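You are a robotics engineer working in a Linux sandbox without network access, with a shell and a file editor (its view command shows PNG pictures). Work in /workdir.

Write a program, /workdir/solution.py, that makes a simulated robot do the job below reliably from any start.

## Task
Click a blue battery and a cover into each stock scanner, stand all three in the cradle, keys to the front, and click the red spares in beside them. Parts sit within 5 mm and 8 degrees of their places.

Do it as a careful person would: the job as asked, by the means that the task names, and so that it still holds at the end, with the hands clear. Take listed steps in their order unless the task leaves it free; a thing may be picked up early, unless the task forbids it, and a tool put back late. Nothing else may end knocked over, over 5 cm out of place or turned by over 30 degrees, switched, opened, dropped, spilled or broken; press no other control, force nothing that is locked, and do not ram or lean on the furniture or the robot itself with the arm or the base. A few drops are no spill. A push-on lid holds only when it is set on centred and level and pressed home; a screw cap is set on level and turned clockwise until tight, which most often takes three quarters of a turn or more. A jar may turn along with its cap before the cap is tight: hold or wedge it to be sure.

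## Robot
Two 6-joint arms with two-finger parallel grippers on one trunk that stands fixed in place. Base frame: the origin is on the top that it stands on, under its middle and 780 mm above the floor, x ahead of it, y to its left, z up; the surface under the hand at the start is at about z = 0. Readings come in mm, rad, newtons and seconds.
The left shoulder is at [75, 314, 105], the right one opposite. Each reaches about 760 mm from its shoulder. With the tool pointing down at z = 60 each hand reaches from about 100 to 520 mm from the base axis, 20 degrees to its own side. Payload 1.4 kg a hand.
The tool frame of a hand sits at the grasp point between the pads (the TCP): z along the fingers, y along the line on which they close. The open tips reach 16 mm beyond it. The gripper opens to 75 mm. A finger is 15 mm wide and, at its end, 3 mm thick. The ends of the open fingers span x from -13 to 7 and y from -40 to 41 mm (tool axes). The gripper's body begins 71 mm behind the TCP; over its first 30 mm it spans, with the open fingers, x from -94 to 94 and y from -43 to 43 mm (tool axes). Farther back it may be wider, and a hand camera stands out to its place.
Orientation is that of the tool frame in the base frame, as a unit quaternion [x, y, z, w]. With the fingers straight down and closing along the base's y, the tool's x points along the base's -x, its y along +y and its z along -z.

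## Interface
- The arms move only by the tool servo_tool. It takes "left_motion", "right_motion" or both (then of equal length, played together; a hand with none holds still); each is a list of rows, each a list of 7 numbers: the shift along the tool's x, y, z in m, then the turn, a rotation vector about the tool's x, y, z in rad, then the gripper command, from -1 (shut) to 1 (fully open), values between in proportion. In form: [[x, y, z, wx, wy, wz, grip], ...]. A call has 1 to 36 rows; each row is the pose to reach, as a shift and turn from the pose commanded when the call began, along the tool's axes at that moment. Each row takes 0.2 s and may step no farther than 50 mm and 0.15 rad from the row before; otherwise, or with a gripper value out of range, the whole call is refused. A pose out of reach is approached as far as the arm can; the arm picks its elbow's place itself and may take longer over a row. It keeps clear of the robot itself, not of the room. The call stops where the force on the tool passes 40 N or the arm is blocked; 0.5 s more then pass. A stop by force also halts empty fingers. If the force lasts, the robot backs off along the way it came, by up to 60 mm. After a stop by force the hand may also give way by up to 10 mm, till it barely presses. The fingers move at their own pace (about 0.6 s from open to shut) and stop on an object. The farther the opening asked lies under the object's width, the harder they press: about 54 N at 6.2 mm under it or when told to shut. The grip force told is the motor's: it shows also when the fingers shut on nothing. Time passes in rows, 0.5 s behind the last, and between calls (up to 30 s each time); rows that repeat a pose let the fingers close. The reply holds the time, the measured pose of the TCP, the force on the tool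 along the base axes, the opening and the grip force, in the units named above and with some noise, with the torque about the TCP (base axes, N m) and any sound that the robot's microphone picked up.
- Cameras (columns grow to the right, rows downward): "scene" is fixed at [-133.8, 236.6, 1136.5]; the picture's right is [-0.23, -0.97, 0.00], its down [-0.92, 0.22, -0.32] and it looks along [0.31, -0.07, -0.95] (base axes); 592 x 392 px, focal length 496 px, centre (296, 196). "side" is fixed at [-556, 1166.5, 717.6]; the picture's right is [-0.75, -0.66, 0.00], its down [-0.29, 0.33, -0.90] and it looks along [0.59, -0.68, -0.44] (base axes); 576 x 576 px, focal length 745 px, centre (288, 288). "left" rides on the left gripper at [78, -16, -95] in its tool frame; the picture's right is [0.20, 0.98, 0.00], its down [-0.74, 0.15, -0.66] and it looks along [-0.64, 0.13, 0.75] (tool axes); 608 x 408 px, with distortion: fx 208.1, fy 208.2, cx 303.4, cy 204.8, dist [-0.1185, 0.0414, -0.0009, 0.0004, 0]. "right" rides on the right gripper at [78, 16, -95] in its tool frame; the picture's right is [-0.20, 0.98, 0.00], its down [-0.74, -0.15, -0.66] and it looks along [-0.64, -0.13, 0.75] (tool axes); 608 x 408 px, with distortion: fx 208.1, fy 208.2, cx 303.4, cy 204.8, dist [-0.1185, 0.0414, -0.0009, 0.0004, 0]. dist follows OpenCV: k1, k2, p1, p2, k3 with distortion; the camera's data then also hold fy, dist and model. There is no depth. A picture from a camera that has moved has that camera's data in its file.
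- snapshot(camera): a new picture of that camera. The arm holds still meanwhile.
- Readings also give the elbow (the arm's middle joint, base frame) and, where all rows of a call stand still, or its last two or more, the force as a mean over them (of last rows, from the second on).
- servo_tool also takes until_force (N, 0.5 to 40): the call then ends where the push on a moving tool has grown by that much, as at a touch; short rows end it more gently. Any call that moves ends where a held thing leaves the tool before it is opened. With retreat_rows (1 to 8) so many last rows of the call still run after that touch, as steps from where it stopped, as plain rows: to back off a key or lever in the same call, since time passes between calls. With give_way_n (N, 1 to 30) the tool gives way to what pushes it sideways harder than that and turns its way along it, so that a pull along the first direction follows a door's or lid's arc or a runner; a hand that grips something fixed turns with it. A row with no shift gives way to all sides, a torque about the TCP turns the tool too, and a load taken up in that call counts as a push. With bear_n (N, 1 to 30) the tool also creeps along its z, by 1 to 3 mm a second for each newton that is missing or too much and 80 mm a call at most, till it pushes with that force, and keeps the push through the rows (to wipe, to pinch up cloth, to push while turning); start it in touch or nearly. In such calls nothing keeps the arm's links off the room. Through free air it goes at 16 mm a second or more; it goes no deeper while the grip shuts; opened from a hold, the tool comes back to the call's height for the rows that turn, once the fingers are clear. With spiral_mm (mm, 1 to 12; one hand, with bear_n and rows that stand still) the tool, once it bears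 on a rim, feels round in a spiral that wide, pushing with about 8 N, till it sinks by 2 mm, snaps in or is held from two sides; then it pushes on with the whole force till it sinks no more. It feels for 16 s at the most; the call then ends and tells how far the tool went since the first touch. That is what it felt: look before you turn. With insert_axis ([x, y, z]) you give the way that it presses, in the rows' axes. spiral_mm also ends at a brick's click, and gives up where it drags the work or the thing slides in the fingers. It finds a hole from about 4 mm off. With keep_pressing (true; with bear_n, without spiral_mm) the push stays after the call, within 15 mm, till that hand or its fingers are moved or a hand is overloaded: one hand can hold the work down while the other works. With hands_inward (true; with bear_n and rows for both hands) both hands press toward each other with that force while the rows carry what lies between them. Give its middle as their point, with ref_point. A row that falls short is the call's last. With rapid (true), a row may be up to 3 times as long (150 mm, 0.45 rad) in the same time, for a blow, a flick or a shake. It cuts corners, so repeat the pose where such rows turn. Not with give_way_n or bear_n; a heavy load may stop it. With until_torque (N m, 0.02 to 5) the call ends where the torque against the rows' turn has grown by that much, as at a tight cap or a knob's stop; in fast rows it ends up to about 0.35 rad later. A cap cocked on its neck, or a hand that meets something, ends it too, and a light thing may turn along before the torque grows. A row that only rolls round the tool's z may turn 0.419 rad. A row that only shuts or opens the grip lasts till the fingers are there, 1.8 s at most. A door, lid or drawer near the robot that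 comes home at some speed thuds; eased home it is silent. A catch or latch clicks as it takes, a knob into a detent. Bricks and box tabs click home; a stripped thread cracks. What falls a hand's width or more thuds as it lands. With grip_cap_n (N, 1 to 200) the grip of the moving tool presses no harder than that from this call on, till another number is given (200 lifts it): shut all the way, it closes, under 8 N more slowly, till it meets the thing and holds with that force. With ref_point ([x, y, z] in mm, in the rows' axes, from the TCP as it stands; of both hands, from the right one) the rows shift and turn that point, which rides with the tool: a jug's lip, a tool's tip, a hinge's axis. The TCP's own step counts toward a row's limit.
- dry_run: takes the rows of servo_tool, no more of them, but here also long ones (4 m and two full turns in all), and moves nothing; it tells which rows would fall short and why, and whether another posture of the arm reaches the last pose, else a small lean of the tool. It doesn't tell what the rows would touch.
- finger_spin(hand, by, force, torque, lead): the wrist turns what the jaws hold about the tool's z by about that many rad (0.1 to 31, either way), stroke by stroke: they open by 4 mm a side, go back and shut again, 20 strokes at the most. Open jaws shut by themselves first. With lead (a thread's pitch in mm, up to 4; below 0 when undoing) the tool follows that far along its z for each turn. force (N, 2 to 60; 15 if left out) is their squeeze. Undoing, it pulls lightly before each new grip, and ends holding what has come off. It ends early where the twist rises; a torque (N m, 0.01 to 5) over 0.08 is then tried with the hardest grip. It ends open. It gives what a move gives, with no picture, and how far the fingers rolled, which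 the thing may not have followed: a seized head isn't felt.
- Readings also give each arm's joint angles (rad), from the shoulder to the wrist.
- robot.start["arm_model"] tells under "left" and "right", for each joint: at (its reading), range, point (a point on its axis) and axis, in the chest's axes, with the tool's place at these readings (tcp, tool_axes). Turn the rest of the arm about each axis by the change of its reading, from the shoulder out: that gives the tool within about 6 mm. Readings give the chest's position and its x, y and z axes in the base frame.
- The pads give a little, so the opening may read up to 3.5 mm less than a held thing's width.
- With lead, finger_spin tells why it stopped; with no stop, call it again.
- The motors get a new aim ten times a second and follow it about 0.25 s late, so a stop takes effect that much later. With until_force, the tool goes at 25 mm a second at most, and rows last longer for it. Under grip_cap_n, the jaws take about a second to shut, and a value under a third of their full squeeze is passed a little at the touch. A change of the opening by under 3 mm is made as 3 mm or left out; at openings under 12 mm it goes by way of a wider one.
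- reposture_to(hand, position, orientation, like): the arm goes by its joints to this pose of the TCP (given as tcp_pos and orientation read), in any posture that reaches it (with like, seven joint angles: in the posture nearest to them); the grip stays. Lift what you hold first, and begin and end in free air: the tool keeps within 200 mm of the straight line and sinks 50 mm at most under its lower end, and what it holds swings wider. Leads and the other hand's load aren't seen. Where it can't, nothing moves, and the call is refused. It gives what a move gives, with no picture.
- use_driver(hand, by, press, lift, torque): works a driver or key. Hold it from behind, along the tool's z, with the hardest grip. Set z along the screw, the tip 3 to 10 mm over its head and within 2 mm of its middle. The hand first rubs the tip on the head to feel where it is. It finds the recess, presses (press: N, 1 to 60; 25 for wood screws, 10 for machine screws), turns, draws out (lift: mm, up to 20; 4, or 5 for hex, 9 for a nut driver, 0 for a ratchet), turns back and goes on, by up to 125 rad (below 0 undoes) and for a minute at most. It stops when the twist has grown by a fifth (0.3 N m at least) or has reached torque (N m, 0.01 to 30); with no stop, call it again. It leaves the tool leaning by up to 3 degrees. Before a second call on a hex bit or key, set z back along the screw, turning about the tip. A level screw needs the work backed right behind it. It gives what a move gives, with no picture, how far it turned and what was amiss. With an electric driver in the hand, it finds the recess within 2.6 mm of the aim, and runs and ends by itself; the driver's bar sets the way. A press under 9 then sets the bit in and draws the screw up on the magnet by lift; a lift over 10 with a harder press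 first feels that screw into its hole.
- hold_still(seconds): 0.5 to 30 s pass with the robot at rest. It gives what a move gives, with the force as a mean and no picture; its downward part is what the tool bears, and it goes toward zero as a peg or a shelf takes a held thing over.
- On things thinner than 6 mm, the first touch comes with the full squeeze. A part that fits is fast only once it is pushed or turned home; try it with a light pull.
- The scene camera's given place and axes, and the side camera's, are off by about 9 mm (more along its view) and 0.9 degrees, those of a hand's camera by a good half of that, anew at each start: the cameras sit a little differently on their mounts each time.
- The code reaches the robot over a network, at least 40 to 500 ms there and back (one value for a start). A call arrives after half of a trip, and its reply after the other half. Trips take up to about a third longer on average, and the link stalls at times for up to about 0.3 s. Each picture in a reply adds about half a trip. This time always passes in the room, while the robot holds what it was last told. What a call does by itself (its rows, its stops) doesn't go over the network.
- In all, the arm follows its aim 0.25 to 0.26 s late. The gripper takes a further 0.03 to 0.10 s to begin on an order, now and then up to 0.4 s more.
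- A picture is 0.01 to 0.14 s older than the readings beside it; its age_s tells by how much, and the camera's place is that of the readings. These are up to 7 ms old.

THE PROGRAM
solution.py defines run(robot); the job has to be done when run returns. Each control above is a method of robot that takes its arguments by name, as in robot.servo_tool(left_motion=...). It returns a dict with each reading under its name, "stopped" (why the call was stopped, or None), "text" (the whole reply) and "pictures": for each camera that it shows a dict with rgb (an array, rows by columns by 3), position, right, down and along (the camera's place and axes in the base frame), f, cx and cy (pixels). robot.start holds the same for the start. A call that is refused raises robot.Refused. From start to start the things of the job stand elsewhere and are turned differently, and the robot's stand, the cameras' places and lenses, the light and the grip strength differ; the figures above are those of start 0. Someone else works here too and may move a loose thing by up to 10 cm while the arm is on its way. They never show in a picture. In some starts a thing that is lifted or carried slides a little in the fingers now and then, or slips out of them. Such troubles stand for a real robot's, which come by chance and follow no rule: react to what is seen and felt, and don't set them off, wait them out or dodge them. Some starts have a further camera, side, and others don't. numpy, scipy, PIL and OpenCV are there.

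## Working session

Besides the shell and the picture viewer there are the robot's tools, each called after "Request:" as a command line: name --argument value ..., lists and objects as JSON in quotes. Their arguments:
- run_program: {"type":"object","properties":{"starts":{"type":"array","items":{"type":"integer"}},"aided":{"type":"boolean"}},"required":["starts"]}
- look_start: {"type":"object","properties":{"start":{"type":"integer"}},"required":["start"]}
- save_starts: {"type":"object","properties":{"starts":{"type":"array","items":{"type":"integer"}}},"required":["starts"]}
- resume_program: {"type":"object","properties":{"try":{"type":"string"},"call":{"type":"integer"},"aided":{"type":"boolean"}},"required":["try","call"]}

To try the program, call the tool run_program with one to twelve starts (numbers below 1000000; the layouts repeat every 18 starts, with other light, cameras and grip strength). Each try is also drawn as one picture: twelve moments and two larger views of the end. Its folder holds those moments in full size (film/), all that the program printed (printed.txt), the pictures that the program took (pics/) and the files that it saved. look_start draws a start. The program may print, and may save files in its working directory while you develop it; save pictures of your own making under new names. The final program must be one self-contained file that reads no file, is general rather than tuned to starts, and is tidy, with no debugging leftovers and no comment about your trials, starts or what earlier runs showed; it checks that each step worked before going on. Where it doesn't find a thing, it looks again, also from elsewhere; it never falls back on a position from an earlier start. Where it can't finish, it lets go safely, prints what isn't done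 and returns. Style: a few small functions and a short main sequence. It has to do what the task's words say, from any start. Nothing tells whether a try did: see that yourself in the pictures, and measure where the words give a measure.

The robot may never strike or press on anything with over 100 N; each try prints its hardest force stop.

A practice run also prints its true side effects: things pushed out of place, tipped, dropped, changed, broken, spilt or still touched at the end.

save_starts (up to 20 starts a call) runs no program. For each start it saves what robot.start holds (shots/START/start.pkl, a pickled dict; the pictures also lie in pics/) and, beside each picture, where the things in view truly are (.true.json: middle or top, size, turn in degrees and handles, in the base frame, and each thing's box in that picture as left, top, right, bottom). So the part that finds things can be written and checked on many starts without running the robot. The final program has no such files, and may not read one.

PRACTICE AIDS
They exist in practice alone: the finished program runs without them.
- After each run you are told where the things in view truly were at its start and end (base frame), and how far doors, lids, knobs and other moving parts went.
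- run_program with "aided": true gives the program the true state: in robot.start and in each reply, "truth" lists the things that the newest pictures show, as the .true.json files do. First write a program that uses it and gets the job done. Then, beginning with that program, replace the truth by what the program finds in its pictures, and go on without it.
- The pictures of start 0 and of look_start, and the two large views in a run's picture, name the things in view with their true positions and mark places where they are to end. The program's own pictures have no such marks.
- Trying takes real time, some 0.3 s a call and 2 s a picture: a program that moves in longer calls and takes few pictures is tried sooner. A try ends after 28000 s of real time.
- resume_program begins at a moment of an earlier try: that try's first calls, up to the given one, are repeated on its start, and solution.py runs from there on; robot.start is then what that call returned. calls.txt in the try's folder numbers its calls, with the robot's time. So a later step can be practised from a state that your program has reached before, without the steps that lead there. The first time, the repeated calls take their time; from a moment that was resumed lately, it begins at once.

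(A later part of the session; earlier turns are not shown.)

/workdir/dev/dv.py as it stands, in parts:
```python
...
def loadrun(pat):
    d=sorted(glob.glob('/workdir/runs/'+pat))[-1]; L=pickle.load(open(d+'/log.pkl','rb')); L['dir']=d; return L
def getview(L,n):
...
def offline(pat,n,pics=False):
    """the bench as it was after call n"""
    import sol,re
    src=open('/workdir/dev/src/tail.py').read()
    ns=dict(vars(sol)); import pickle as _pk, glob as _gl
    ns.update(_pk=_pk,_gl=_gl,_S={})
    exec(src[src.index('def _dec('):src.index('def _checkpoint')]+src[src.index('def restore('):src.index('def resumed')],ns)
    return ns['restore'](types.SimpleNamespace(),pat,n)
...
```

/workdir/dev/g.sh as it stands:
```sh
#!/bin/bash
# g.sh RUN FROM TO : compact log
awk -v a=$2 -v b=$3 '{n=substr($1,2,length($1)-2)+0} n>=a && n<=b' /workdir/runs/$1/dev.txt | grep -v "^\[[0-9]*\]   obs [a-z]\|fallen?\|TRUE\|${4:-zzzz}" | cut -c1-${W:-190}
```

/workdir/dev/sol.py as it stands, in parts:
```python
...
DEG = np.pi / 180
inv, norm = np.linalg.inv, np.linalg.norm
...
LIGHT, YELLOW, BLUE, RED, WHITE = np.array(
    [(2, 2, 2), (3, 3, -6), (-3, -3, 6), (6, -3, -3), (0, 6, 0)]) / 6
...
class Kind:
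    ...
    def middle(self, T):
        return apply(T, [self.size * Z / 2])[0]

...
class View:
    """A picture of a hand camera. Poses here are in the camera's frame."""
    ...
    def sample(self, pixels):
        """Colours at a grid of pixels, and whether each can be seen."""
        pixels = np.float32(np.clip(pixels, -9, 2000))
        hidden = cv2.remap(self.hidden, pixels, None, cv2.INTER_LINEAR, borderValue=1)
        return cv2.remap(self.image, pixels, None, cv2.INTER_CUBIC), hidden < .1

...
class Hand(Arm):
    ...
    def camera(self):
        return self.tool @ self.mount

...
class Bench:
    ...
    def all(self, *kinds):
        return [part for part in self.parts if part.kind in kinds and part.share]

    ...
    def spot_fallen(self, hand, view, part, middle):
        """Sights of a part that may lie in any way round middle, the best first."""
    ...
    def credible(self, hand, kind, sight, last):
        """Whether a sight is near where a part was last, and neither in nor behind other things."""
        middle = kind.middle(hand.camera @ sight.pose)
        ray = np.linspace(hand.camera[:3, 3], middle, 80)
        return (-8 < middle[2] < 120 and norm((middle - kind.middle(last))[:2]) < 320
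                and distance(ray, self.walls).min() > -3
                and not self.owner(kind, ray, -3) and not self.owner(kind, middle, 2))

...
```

View /tmp/a.png

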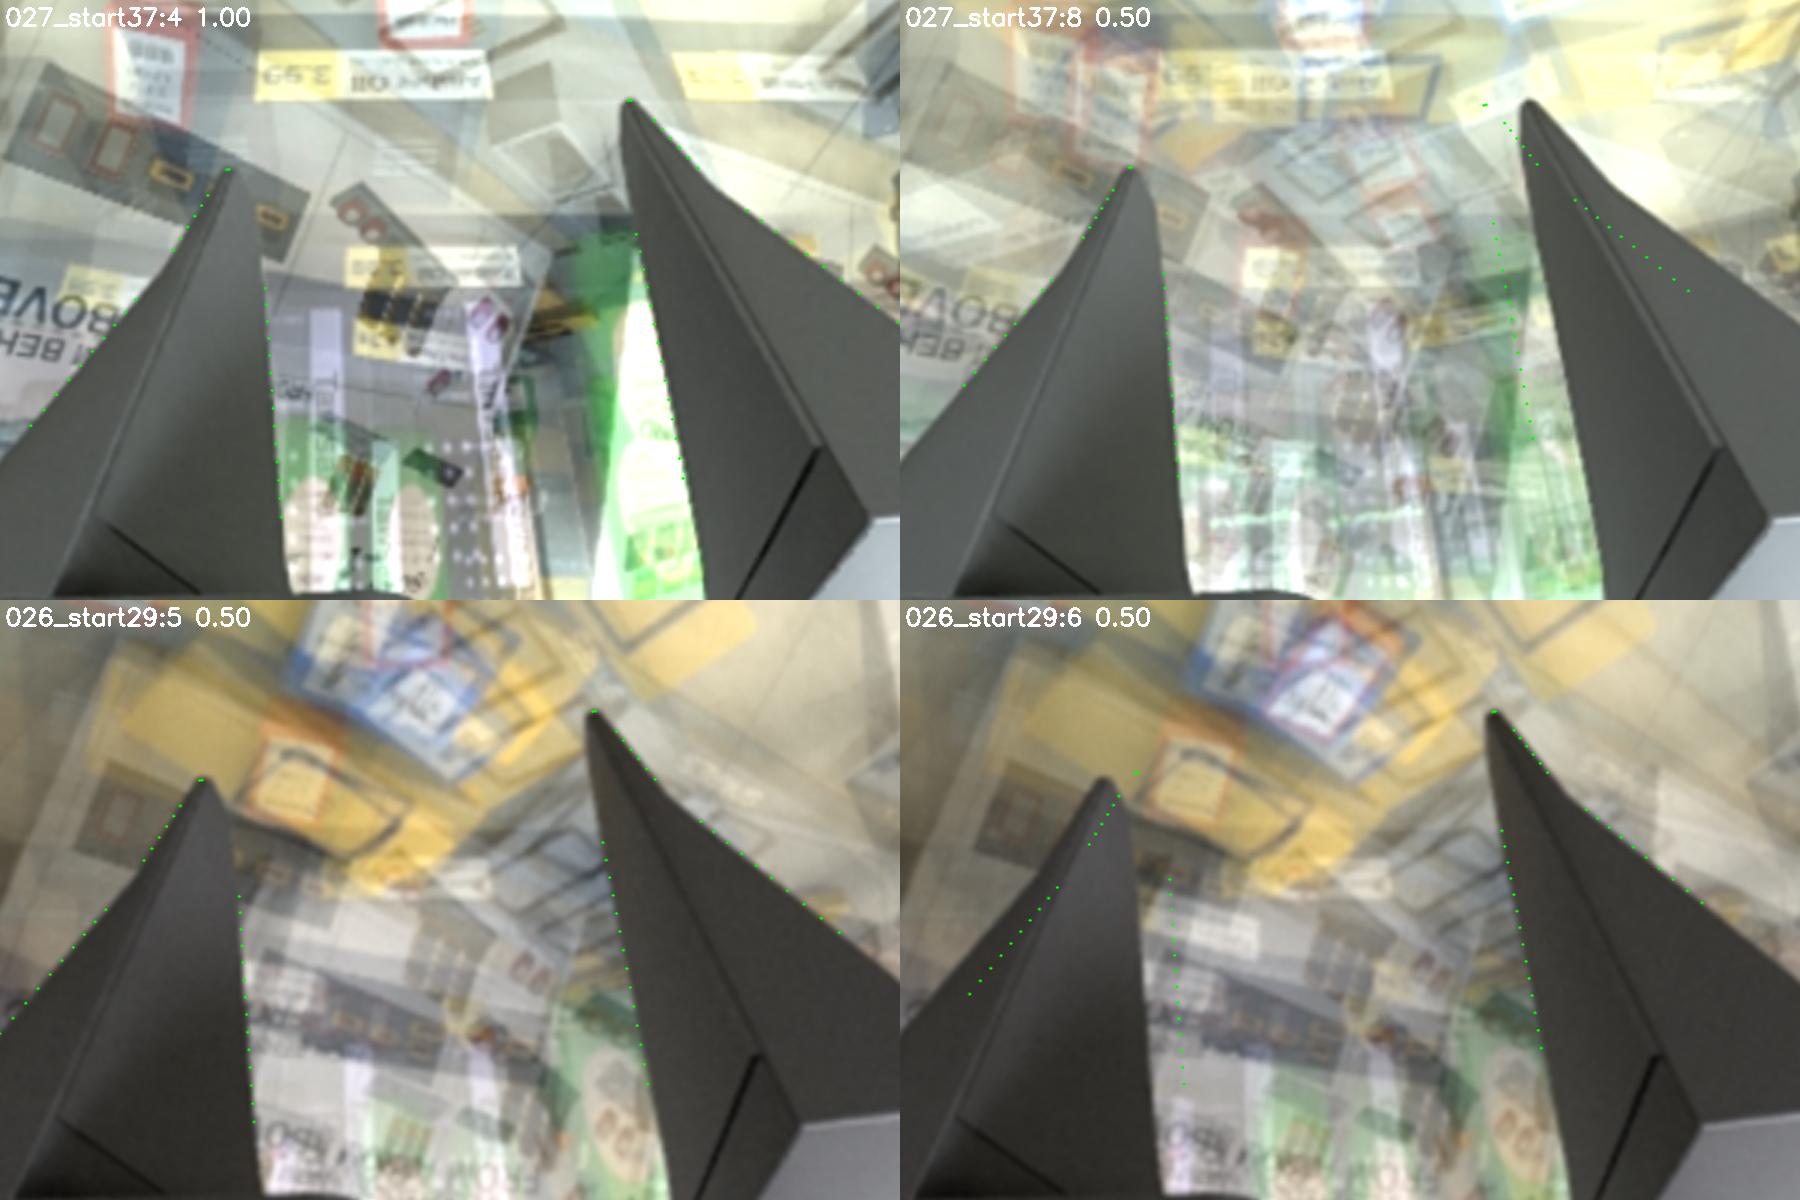

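```bash
cd /workdir/dev; n=$(grep -m1 "STEP fit" /workdir/runs/027_start33/dev.txt | cut -d']' -f1 | tr -d '['); W=170 ./g.sh 027_start33 $n 330 "inhand\|track\| search\|right t=\|left t=\|STEP" | sed "s/{'name.*'centre'/ true/; s/'size.*'yaw/yaw/" | head -90
```

```text
[112] locate empty scanner 0.95 166
[112] take right blue battery [   0.    0.   25. -180.    0.    0.] 45.00000000000001
[117] locate blue battery 1.00 84
[124] grasp blue battery [-0.6  0.5  0.5  0.1 -0.2 -0.3]
[130] locate empty scanner 0.99 110
[138] INJECTED blue battery [134.1   4.7  38.4]
[139] TROUBLE the blue battery is not in the fingers
[139] DROP right blue battery [134.2   4.5  40.2]
[146]   best 0.78 66 [132.1  13.5  43.7] [ -8.9 -14.   98.6]
[148]   best 0.69 48 [136.1   3.   26.5] [ 6.2  7.  99.6]
[148]   obs REJECTED blue battery [131.2  14.1  36.8 -90.3] miss [ 13.    7.7 -15.3  12.1  -8.6  -1.6] chi 60
[150]   best 0.88 66 [125.5  15.9  46.6] [-8.2 -9.7 99.2]
[150]   obs REJECTED blue battery [136.6   2.5  19.5 -91.6] miss [-12.4 -10.6  21.8  -9.6   8.3   2.8] chi 73
[155]   best 0.62 56 [133.   -3.2  37. ] [ 4.9 -9.7 99.4]
[155] FOUND blue battery [127.5  11.7  46. ] [ -4.  -10.2  99.4]  true: [123.0, 4.0, 28.0], yaw': 0.0, 'tilt':
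[155] take right blue battery [  0.    0.   25.  127.3 127.3  -0. ] 67.0
[158] locate blue battery 0.75 58
[164] grasp blue battery [ 0.4  0.1 -0.1 -0.   0.  -0.1]
[165] TROUBLE the blue battery is not in the fingers
[165] DROP right blue battery [132.1   8.7  45.8]
[172]   best 0.75 50 [131.8  11.   40.5] [-3.8 -0.1 99.9]
[174]   best 0.75 60 [132.6   8.8  40.6] [-4.9  2.7 99.8]
[174] FOUND blue battery [132.1  10.3  40.5] [-4.6  1.8 99.9]  true: [123.0, 4.0, 28.0], yaw': 0.0, 'tilt': 0,
[174] take right blue battery [  0.    0.   25.  127.3 127.3  -0. ] 67.0
[180] locate blue battery 0.75 56
[185] grasp blue battery [-0.3  0.2  0.8 -0.2 -0.3  0. ]
[186] TROUBLE the blue battery is not in the fingers
[186] DROP right blue battery [132.4   7.6  44.4]
[193]   best 0.75 60 [128.2   8.7  41.7] [-2.8 -9.9 99.5]
[195]   best 0.72 60 [123.   11.6  49. ] [ -8.3 -10.5  99.1]
[195] FOUND blue battery [126.1  11.2  44.9] [-5.5 -9.8 99.4]  true: [123.0, 4.0, 28.0], yaw': 0.0, 'tilt': 0,
[195] take right blue battery [   0.     0.    25.  -127.3  127.3    0. ] 67.0
[200] locate blue battery 0.69 32
[207] grasp blue battery [-0.1  0.3  0.7  0.2  0.  -0.1]
[208] TROUBLE the blue battery is not in the fingers
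[208] DROP right blue battery [123.4  10.1  41.9]
[214]   best 0.81 66 [123.9  44.6  41.3] [ 7.5 12.8 98.9]
[216]   best 0.84 62 [121.   42.6  42.4] [ 9.5  7.4 99.3]
[216] FOUND blue battery [122.5  44.1  41.9] [ 8.6  9.5 99.2]  true: [121.0, 36.0, 28.0], yaw': 1.0, 'tilt': 0
[216] take right blue battery [  0.   0.  25.   0. 180.   0.] 45.0
[220] locate blue battery 0.62 32
[226] grasp blue battery [-0.2  0.2  0.8 -0.1  0.  -0.3]
[227] TROUBLE the blue battery is not in the fingers
[227] DROP right blue battery [123.9  40.8  41. ]
[233]   best 0.75 44 [102.3  33.4  27.7] [-2.5 11.5 99.3]
[235]   best 0.69 56 [104.6  42.8  40.2] [ 4.7 14.9 98.8]
[235] FOUND blue battery [102.5  35.8  31.2] [ 0.4 12.8 99.2]  true: [99.0, 36.0, 28.0], yaw': 2.0, 'tilt': 0,
[235] take right blue battery [   0.     0.    25.5 -122.   122.    10.7] 67.00000000000003
[241] locate blue battery 0.73 56
[248] grasp blue battery [ 0.4 -0.4  0.4  0.   0.1 -0.2]
[254] locate empty scanner 0.12 -128
[254] TROUBLE the empty scanner is not where it was
[254] INJECTED blue battery [ 140.8 -113.4  138.3]
[255] TROUBLE the blue battery is not in the fingers
[255] DROP right blue battery [ 140.6 -120.6  136.8]
[259]   best 0.92 35 [214.3   7.9  32.5] [  7.3 -15.4 -98.5]
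[261]   best 0.75 48 [104.6  22.9  51.7] [-9.2 -5.3 99.4]
[261]   obs REJECTED blue battery [213.3   8.5  39.4 -95.5] miss [ -4.2 107.8 -22.5 167.  -11.7  14.5] chi 3200
[265]   best 0.84 46 [195.2 -98.5  60.4] [ 50.9 -38.2  77.1]
[265]   obs REJECTED blue battery [104.2  23.5  44.7 -87. ] miss [122.7  87.   26.3  32.7  22.6 -17.2] chi 1582
[269]   best 0.56 48 [204.9 -35.6  58.8] [ -0.5   0.4 100. ]
[269]   obs REJECTED blue battery [198.8 -95.9  55.   80.4] miss [ 50.4  18.5 -28.2  28.1  27.4  16.7] chi 1160
[271]   best 0.79 32 [102.   15.5  50.9] [-23.7   4.  -97.1]
[271]   obs REJECTED blue battery [204.9 -35.6  51.8 -89.5] miss [ -53.7 -102.7    6.1 -176.6   -0.4  -21.7] chi 5970
[275]   best 1.00 44 [ 143.3 -113.1   11.9] [ -0.  -15.2 -98.8]
[275]   obs REJECTED blue battery [101.7  17.2  57.7  90.4] miss [-118.6   37.8   70.6   19.3   15.8   86.7] chi 1545
[279]   best 0.88 70 [ 204.1 -155.3   24.7] [ 2.2 -3.9 99.9]
[279]   obs REJECTED blue battery [ 143.4 -114.1   18.8    2.9] miss [ 58.7  43.5  -5.6 158.1  74.   -5.4] chi 4397
[282]   best 0.71 36 [ 204.1 -164.    32.8] [ 48.1 -48.1  73.3]
[282]   obs REJECTED blue battery [ 204.2 -155.    17.8  132.7] miss [ -2.7   2.7  10.1 -26.8 -30.4   4.3] chi 347
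[284]   best 0.79 38 [ 290.9 -150.9   34.2] [ 40.7 -64.4  64.7]
[284]   obs REJECTED blue battery [ 203.9 -159.3   27.6  146.2] miss [-58.2 -69.5  -4.6 -20.8  15.6 -11.7] chi 186
[287]   best 0.66 30 [ 303.  -161.8   26.5] [-39.8 -29.3  86.9]
[287]   obs REJECTED blue battery [ 293.7 -146.4   29.7  125.2] miss [-20.3  -0.8  -2.3  23.5  13.1  64.6] chi 1391
[291]   best 0.75 36 [113.   14.7  43.8] [-18.5  12.2  97.5]
[291] TROUBLE the blue battery cannot be found
[291] take right blue battery [  0.   0.  25.   0. 180.   0.] 45.0
[295] locate blue battery 1.00 84
[304] grasp blue battery [ 0.5  0.   0.1  0.1  0.  -0.1]
[311] locate empty scanner 1.00 118
[325] over [-0.2  0.2  7.8 -0.2 -0.   0.1]
[326] touch [ 0.8  0.4 -0.2 -0.3 -0.1  0.2]
[327] pressed [ 0.1  0.1 -1.4 -0.5 -0.2  0.1]
[328] spiral [-0.2 -1.  -1.2 -0.3  0.7 -0.8]
[329] pressed [-0.4 -0.5 -3.3 -0.6  0.5 -0.3]
```

```bash
cd /workdir/dev; export PYTHONPATH=.:$PYTHONPATH; cat > t63.py <<'E'
# battery fits on top of scanners: old and new contrast
from dv import *
import re,sys,sol
old=View.contrast
def new(self, edges, pixels, normal, offsets):
    def across(shift):
        line = pixels[:, None] + normal[:, None] * (offsets + shift)[:, None]
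        samples = [self.sample(line + k * normal[:, None, ::-1] * (1, -1)) for k in (-1, 0, 1)]
        return np.mean([colour for colour, _ in samples], 0), samples[1][1]
    (inner, seen_inner), (outer, seen_outer) = across(-.5), across(.5)
    least=np.where((edges["colour"]==BLUE).all(1),0,-999)[:,None]
    a,b=(np.maximum(np.einsum("nsc,nc->ns", side, edges["colour"]),least) for side in (inner,outer))
    return (a-b)* (seen_inner & seen_outer), (inner + outer).mean(2) / 2 + 15
for pat in sys.argv[1:]:
    L=loadrun(pat); c=0
    for l in open(L['dir']+'/dev.txt'):
        m=re.match(r'\[(\d+)\] search (blue battery) (\d+) (left|right) \[(.*)\]',l)
        if not m or int(m[3])>3: continue
        c+=1
        if c>14: break
        n=int(m[1]); b=offline(pat,n-1); hand=b.left if m[4]=='left' else b.right; v=getview(L,n)
        part=next(p for p in b.parts if p.lost and p.kind.name==m[2] and p.share); kind=part.kind; out=[]
        aim=np.array(m[5].split(),float); ts=[t for t in v.truth or [] if t['name']=='scanner battery']
        for f in (old,new):
            View.contrast=f
            ok=[s for s in b.spot_fallen(hand,v,part,aim) if b.credible(hand,kind,s,part.pose)]
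            if not ok or not ts: out.append('-'); continue
            s=ok[0]; T=hand.camera@s.pose; cc=kind.middle(T); t=min(ts,key=lambda t:norm(t['centre']-cc))
            out.append('%.2f %d d%s t%.0f/%s z%d'%(s.share,s.support,(cc-t['centre']).round().astype(int).tolist(),np.arccos(T[2,2])/DEG,t['tilt'],t['centre'][2]))
        print(pat[-2:],n,hand.side[0],*('%-42s'%o for o in out),flush=True)
E
export OMP_NUM_THREADS=1 OPENBLAS_NUM_THREADS=1; (timeout 560 python3 t63.py 027_start33 027_start34 > /tmp/o1.txt 2>&1 &  sleep 2; timeout 560 python3 t63.py 026_start23 027_start41 027_start40 > /tmp/o2.txt 2>&1; wait); cat /tmp/o1.txt /tmp/o2.txt | cut -c1-150
```

```text
33 146 l 0.83 56 d[9, 10, 14] t14/0 z28             0.72 52 d[10, 5, 7] t2/0 z28              
33 148 l 0.93 40 d[2, 6, 14] t177/0 z28             0.56 52 d[7, 2, 7] t3/0 z28               
33 150 l 0.87 64 d[3, 11, 17] t7/0 z28              0.75 66 d[8, 1, 3] t0/0 z28               
33 155 r 0.69 58 d[10, -9, 11] t6/0 z28             0.72 62 d[11, -1, 2] t2/0 z28             
33 172 l 0.75 62 d[9, 5, 11] t2/0 z28               0.75 62 d[9, -1, 6] t1/0 z28              
33 174 l 0.75 60 d[9, 3, 11] t3/0 z28               0.88 72 d[9, 0, 7] t3/0 z28               
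33 193 l 0.78 60 d[5, 5, 14] t5/0 z28               0.75 64 d[7, -1, 7] t2/0 z28              
33 195 l 0.75 62 d[1, 6, 18] t7/0 z28               0.75 66 d[7, 0, 7] t0/0 z28               
33 214 l 0.81 66 d[3, 9, 13] t8/0 z28               0.75 66 d[6, 1, 1] t1/0 z28               
33 216 l 0.81 58 d[-1, 7, 15] t7/0 z28              0.78 64 d[6, 2, 5] t2/0 z28               
33 233 l 0.75 44 d[3, -3, -1] t7/0 z28              0.72 58 d[9, 3, 9] t4/0 z28               
33 235 l 0.66 54 d[6, 7, 12] t9/0 z28               0.75 66 d[6, 1, 5] t2/0 z28               
33 259 r -                                          -                                         
33 261 r -                                          -                                         
34 170 l 0.75 42 d[14, -1, 3] t1/0 z28              0.91 70 d[12, 5, 9] t5/0 z28              
34 172 l 0.75 56 d[4, 15, 20] t7/0 z28              0.87 62 d[10, 4, 8] t5/0 z28              
34 181 l 0.78 60 d[17, 14, 21] t8/0 z28             0.73 44 d[10, -1, 2] t2/0 z28             
34 183 l 0.98 82 d[9, -4, -3] t5/0 z28              0.94 78 d[9, -3, -2] t6/0 z28             
34 206 l 0.83 56 d[12, -8, -1] t3/0 z28             0.88 76 d[8, -2, 5] t2/0 z28              
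34 211 r 0.79 62 d[14, -19, 26] t8/0 z28            0.97 82 d[18, -1, 4] t3/0 z28             
34 213 r 0.81 64 d[8, -13, 22] t9/0 z28             0.75 50 d[19, 7, 0] t14/0 z28             
34 217 l 0.97 80 d[10, -5, -1] t2/0 z28             0.91 72 d[10, -5, -1] t3/0 z28            
34 237 l 0.81 70 d[12, -3, -1] t1/0 z28             0.84 74 d[12, -2, 0] t1/0 z28             
34 239 l 0.75 66 d[11, 0, 2] t1/0 z28               0.88 76 d[11, 0, 2] t2/0 z28              
23 114 r 0.75 52 d[2, -8, 8] t8/0 z28               0.75 66 d[4, -2, 3] t2/0 z28              
23 116 r 0.75 60 d[3, -3, 7] t2/0 z28               0.75 66 d[3, -2, 4] t3/0 z28              
23 124 l 0.73 40 d[2, 0, 6] t2/0 z28                0.96 78 d[2, 1, 7] t3/0 z28               
23 126 l 0.75 46 d[2, 4, 10] t2/0 z28               0.91 74 d[2, 2, 7] t4/0 z28               
23 269 l 0.88 54 d[-13, 2, 15] t5/0 z35             0.88 72 d[2, -4, 4] t2/0 z36              
23 273 r 0.75 52 d[7, 2, -3] t4/0 z36               0.72 60 d[5, -2, 2] t2/0 z36              
23 277 l 0.81 64 d[-8, 1, 14] t8/0 z36              0.88 72 d[7, -6, 0] t2/0 z36              
23 279 l 0.75 58 d[-8, 10, 21] t8/0 z35             0.78 64 d[2, -4, 4] t4/0 z36              
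23 288 l 0.88 68 d[-11, 11, 20] t5/0 z36            0.78 62 d[-2, -8, -1] t0/0 z36            
23 293 r 0.75 60 d[3, -1, -2] t4/0 z36              0.81 52 d[3, -2, -2] t3/0 z36             
41 235 l 0.88 70 d[-7, 11, 14] t6/0 z35             0.75 66 d[7, 0, -2] t2/0 z36              
41 237 l 0.75 56 d[18, 16, 17] t5/0 z27             -                                         
41 245 l 0.98 82 d[4, -3, -1] t3/0 z36              0.96 80 d[4, -4, -2] t3/0 z36             
41 247 l 0.71 54 d[-3, 14, 20] t6/0 z36             0.75 64 d[1, -1, 4] t2/0 z36              
41 249 l 0.81 45 d[9, 5, 14] t4/0 z27               0.56 40 d[-3, -6, -4] t10/0 z36           
41 270 l 0.75 50 d[1, 4, 13] t3/0 z27               0.75 66 d[0, -5, 1] t1/0 z36              
41 275 r 0.75 64 d[8, 14, 3] t3/0 z36               0.75 66 d[8, 5, 10] t3/0 z27              
40 181 l 0.75 68 d[0, -2, -2] t4/5 z30              0.88 76 d[0, -2, -2] t6/5 z30             
40 183 l 0.72 64 d[-7, -6, -3] t6/5 z30             0.62 58 d[-7, -7, -5] t8/5 z30            
40 279 r 0.94 78 d[10, 5, -4] t3/0 z35              0.75 48 d[4, 3, 2] t1/0 z35               
40 283 l 0.56 48 d[-8, 6, 18] t11/0 z27             0.77 35 d[3, -1, 1] t3/0 z35              
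40 285 l 0.90 74 d[-13, 5, 20] t12/0 z27            0.84 70 d[-6, 1, 10] t4/0 z27             
40 293 l 0.75 59 d[-3, 0, 4] t1/0 z35               0.75 51 d[-2, -3, 2] t3/0 z35             
40 298 r 0.75 28 d[4, 0, 4] t171/0 z35              -                                         
40 468 r 0.96 80 d[13, 2, -11] t3/0 z15             0.92 76 d[11, 1, -9] t1/0 z15             
40 470 r 0.88 72 d[6, 1, -3] t1/0 z15               0.88 72 d[6, 1, -4] t2/0 z15              
40 488 r 0.98 82 d[9, 1, -5] t3/0 z15               0.96 80 d[8, 0, -4] t2/0 z15              
40 490 r 0.84 64 d[7, 1, -5] t2/0 z15               0.88 66 d[6, 0, -4] t2/0 z15              
```

```bash
cd /workdir/dev; n=$(grep "STEP add_spare" /workdir/runs/027_start36/dev.txt | sed -n 2p | cut -d']' -f1 | tr -d '['); W=190 ./g.sh 027_start36 $n 830 "inhand\|track\|STEP" | sed "s/{'name.*'centre'/ true/; s/'size.*'yaw/yaw/" | head -80
```

```text
[674] take right red spare [  0.    0.   28.8 107.3 107.3 -33.8] 67.0
[677] locate red spare 0.94 78
[682]     right t=1174 {'until_force': 12} p [381.6, -154.1, 35.9] F [0.0, -0.7, 0.1] w 67.2 | 
[684] grasp red spare [ 0.2 -0.3 -0.1  0.2  0.1  0. ]
[690] locate cradle 0.76 102
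[704] INJECTED red spare [249.3 184.4  38.1]
[705] TROUBLE the red spare is not in the fingers
[705] DROP right red spare [249.1 185.3  37.3]
[712] search red spare 0 left [249.1 185.3  15.5]
[712]   best 0.92 76 [248.4 180.8  30. ] [  1.1   1.5 100. ]
[714] search red spare 1 left [248.4 180.8  30. ]
[714]   best 0.77 60 [247.1 181.8  27.9] [  3.1   0.5 100. ]
[714] FOUND red spare [247.6 181.5  28.8] [  2.2   1.  100. ]  true: [243.0, 182.0, 31.0], yaw': -89.0, 'tilt': 0, 'foot_top_z': [21
[714] take right red spare [  0.    0.   28.8 107.3 107.3 -33.8] 67.0
[718] locate red spare 0.25 -36
[718] TROUBLE the red spare is not where it was
[721]     left t=1264 {} p [236.9, 296.2, 172.7] F [0.2, -0.4, 1.1] w 74.9 | stopped in row 8 (left hand): the force on the tool passed its limit at 42 N (the readings are from after the sto
[722] TROUBLE the left arm was stopped: stopped in row 8 (left hand): the force on the tool passed its limit at 42 N (the readings are from after the stop); the commanded pose is now the mea
[724] search red spare 0 left [247.6 181.5  28.8]
[724]   best 0.98 82 [264.3 152.3  30.7] [  2.9   0.9 100. ]
[726] search red spare 1 left [264.3 152.3  30.7]
[726]   best 0.88 26 [281.7  60.9  32.3] [ 53.3 -83.6 -13. ]
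[726]   obs REJECTED red spare [ 264.   152.2   21.2 -177.6] miss [ -22.9   92.5   12.1 -100.7   57.3  -87.9] chi 3389
[728] search red spare 2 left [281.7  60.9  32.3]
[728]   best 0.94 40 [265.  149.8  27.5] [ -2.7  -3.5 -99.9]
[728]   obs REJECTED red spare [291.1  60.9  33.5  94.9] miss [ 78.3  42.   24.9 -40.9 -73.7 -50.1] chi 867
[730] search red spare 3 left [265.  149.8  27.5]
[730]   best 0.91 76 [265.8 149.9  27.5] [ -0.6  -2.9 100. ]
[730]   obs REJECTED red spare [265.3 149.5  37.    1.9] miss [  1.    0.5  19.  176.3  -1.5  -1.8] chi 7007
[732] search red spare 4 left [265.8 149.9  27.5]
[732]   best 1.00 84 [263.6 152.2  28.7] [ -2.7  -1.4 100. ]
[732] FOUND red spare [265.2 150.5  28.4] [ -1.6  -2.3 100. ]  true: [260.0, 151.0, 30.0], yaw': 93.0, 'tilt': 0, 'foot_top_z': [20.
[732] take right red spare [   0.     0.    28.8 -107.3  107.3   33.8] 67.0
[737] locate red spare 0.75 58
[741]     right t=1319 {'until_force': 12} p [263.1, 153.4, 52.0] F [-0.1, -0.4, -0.7] w 66.9 | 
[742] grasp red spare [ 0.6 -0.1  0.7 -0.   0.1 -0.2]
[745]     right t=1324 {} p [263.2, 150.9, 84.2] F [0.6, 1.8, 0.3] w 0.0 | heard: pop / stopped in row 4 (right hand): the held thing left the tool; the commanded pose is now the measured on
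[745] TROUBLE the red spare is not in the fingers
[745] DROP right red spare [266.5 150.6  64.2]
[751] search red spare 0 left [266.5 150.6  15.5]
[751]   best 1.00 84 [266.4 154.4  29.8] [-0.3 13.4 99.1]
[753] search red spare 1 left [266.4 154.4  29.8]
[753]   best 0.97 82 [264.5 154.9  30.7] [-1.6 14.4 98.9]
[753] FOUND red spare [265.7 154.5  30.4] [-0.9 14.  99. ]  true: [260.0, 155.0, 32.0], yaw': 94.0, 'tilt': 9, 'foot_top_z': [20.0, 
[753] take right red spare [   0.     0.    29.1 -102.8  102.8   39.5] 67.0
[758] locate red spare 0.76 54
[766]     right t=1378 {'until_force': 12} p [262.6, 154.1, 55.1] F [0.0, 0.0, -0.3] w 67.8 | 
[767] grasp red spare [-0.7 -0.4  0.1  0.2 -0.2 -0.1]
[769] INJECTED red spare [265.7 154.4  65.9]
[770] TROUBLE the red spare is not in the fingers
[770] DROP right red spare [266.3 153.   63.3]
[775] search red spare 0 left [266.3 153.   15.5]
[775]   best 1.00 84 [264.6 153.3  30.6] [ -2.4  -0.3 100. ]
[777] search red spare 1 left [264.6 153.3  30.6]
[777]   best 0.75 30 [264.1 150.9  27.4] [-4.3 -2.1 99.9]
[777] FOUND red spare [264.3 152.8  29.9] [ -2.9  -0.6 100. ]  true: [260.0, 151.0, 31.0], yaw': 93.0, 'tilt': 0, 'foot_top_z': [21.
[777] take right red spare [   0.     0.    29.1 -102.8  102.8   39.5] 67.0
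[782] locate red spare 0.73 54
[787]     right t=1437 {'until_force': 12} p [263.0, 153.0, 55.2] F [0.1, 0.8, 0.5] w 66.9 | 
[788] grasp red spare [ 0.4  0.6  0.5  0.1 -0.1 -0.2]
[794] locate cradle 0.46 -8
[807]     right t=1457 {} p [244.3, 192.7, 65.6] F [-1.4, -4.4, 14.1] w 55.0 | heard: snap
[817] over [ 0.6  2.6  9.   0.4 -0.3  0. ]
[818]     right t=1468 {'until_force': 6} p [246.8, 201.0, 67.1] F [-1.0, -2.3, 6.0] w 55.0 | stopped in row 2 (right hand): TOUCH
[818] touch [ 2.8 15.  20.9  4.1 -0.7  0.3]
[819]     right t=1485 {'bear_n': 8, 'spiral_mm': 4} p [241.0, 201.8, 66.9] F [-1.6, 0.0, 7.0] w 55.0 | the right tool went since the first touch: [-7.2, 1.7, 0.1]
[819] spiral [-2.8 16.6 20.9  5.3 -1.3  1. ]
[824] cpu 159.67282454
```

```bash
cd /workdir/dev; n=$(grep -m1 "INJECTED cover" /workdir/runs/027_start31/dev.txt | cut -d']' -f1 | tr -d '['); W=170 ./g.sh 027_start31 $n 640 "inhand\|track\|STEP\| search\|right t=\|left t=\|spiral\|\] over\|REJECTED" | sed "s/{'name.*'centre'/ true/; s/'size.*'yaw/yaw/" | head -75
```

```text
[316] INJECTED cover [123.9   8.7  55.6]
[317] TROUBLE the cover is not in the fingers
[317] DROP right cover [126.2  17.2  70.5]
[324]   best 0.83 64 [126.4   4.2  29.7] [-10.5  -2.   99.4]
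[329]   best 0.95 50 [129.7  11.3  29.5] [  -1.1    2.  -100. ]
[332]   best 0.78 38 [124.9   6.6  34.3] [ -7.4  -4.  -99.6]
[332] FOUND cover [127.1  11.   31.1] [  -2.8   -0.5 -100. ]  true: [129.0, 12.0, 32.0], yaw': 1.0, 'tilt': 4, '
[332] lay anew right 90 160
[332] take right cover [   0.     0.    -3.   -61.6    0.  -169.1] 59.0
[337] locate cover 0.81 40
[348] grasp cover [ 0.2 -0.1 -0.4 -0.2 -0.   0.2]
[361] put [ 187.4 -151.6   41.6    0.2] [-100.    0.    0.] [-47.9   0.4  -1.7   0.2  -0.2   0.5]
[367]   best 0.89 56 [ 194.6 -151.4   38.5] [100.   -2.4  -1. ]
[369]   best 0.87 54 [ 197.  -151.1   36.6] [100.   -1.9   0.3]
[369] FOUND cover [ 196.4 -151.2   37.5] [100.   -2.   -0.6]  true: [199.0, -147.0, 43.0], yaw': 93.0, 'tilt': 9
[369] lay anew right 0 39
[369] take right cover [   0.     0.    26.2   -0.  -135.    -0. ] 59.0
[372] locate cover 0.91 106
[379] grasp cover [ 0.2  0.   0.3  0.1 -0.2  0. ]
[389] put [371.  -14.    6.6 -59.8] [  0.   0. 100.] [-0.8  0.9  6.9 -0.   0.6 -0.4]
[392] locate cover 0.67 66
[392] take right cover [  0.   0.  24.   0. 180.   0.] 59.0
[395] locate cover 0.76 82
[405] grasp cover [-0.2 -0.2 -0.2 -0.1  0.2 -0.1]
[410] INJECTED cover [212.4  -4.7 116.9]
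[411] TROUBLE the cover is not in the fingers
[411] DROP right cover [209.2  -2.9 118.8]
[416]   best 0.77 39 [240.6  12.3  49.9] [-66.9 -74.3   2.6]
[420]   best 0.78 36 [291.2 111.7  25.3] [-38.3 -67.9  62.6]
[422]   best 0.88 42 [288.8 148.3  27.8] [-45.4 -65.9  59.9]
[422] FOUND cover [289.6 115.   26.3] [-38.6 -68.6  61.7]  true: [270.0, -41.0, 45.0], yaw': 86.0, 'tilt': 160, 
[422] slide left pushes [  71.2 -186.9    0. ] [-54.2   4.1  -0.2 -76.6  87.5  31.7]
[426] locate cover 0.62 14
[433] slide end [130.9 -36.8  40.3   0.1   1.2   3.9]
[438]   best 0.70 34 [ 434.6 -158.3   32.8] [ -2.9 -17.3 -98.4]
[440]   best 0.75 34 [ 427.6 -165.1   31.8] [ -1.7 -99.6  -8.4]
[442]   best 0.78 36 [ 434.9 -171.5   25.5] [-16.1   0.2 -98.7]
[444]   best 0.81 40 [ 450.9 -249.4   30.1] [-14.4   2.7 -98.9]
[446]   best 0.72 34 [ 443.6 -254.6   38.4] [-24.8   0.7 -96.9]
[446] FOUND cover [ 450.2 -250.1   32. ] [-16.7   1.7 -98.6]  true: [469.0, -245.0, 17.0], yaw': -90.0, 'tilt': 
[446] lay anew right 90 160
[446] take right cover [   0.     0.    -3.   -61.6    0.  -169.1] 59.0
[449] locate cover 0.70 22
[462] grasp cover [-0.6  0.  -0.2 -0.2 -0.2  0.1]
[467] INJECTED cover [ 219.9 -230.9  127.4]
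[468] TROUBLE the cover is not in the fingers
[468] DROP right cover [ 218.5 -228.   129.1]
[473]   best 0.79 60 [ 212.3 -253.9   12.4] [  2.7  -0.3 100. ]
[475]   best 0.76 60 [ 210.8 -253.7   10.1] [ 2.4 -2.1 99.9]
[475] FOUND cover [ 212.1 -253.    11.4] [  2.3  -1.2 100. ]  true: [223.0, -248.0, 17.0], yaw': -8.0, 'tilt': 0
[475] take right cover [  0.    0.   24.5   0.  170.    0. ] 59.000000000000014
[479] locate cover 0.67 90
[484] grasp cover [-0.2  0.7  0.  -0.1 -0.1 -0.2]
[491] locate scanner with battery 0.78 84
[514] touch [-0.4 -0.3 -0.7  0.  -0.1 -0.2]
[515] pressed [-0.5 -0.2 -2.5 -0.1 -0.1 -0.3]
[517] pressed [-0.   2.1 -3.7 -0.3 -1.3  0.8]
[518] pressed [-2.8  3.2 -8.5 -0.1 -0.8  0.9]
[522] locate scanner with battery 0.25 23
[522] TROUBLE the scanner with battery is not where it was
[524] locate scanner with battery 0.72 89
[539] touch [-0.7  0.   3.1 -0.  -0.2 -0.2]
[541] pressed [ 2.7 -1.3 -2.9 -0.3 -0.6  0. ]
[543] pressed [ 3.5  0.9 -3.5 -0.9 -1.8  0.5]
[544] pressed [ 0.8  1.7 -8.6 -0.7 -1.1  0.4]
[548] locate scanner with battery 0.67 77
[566] touch [-0.4  0.1  4.1 -0.2  0.   0.1]
[568] pressed [ 3.9  0.6 -2.8 -1.  -0.5  0.3]
[571] take right cover [  0.    0.   24.5   0.  170.    0. ] 59.000000000000014
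[574] locate cover 0.04 -70
[574] TROUBLE the cover cannot be picked up
[575] take right cover [   0.    0.   24. -180.    0.    0.] 59.00000000000001
[578] locate cover 0.59 80
[594] grasp cover [ 0.4  0.1  1.3 -0.   0.1 -0.1]
[598] INJECTED cover [223.6   1.2 103.1]
```

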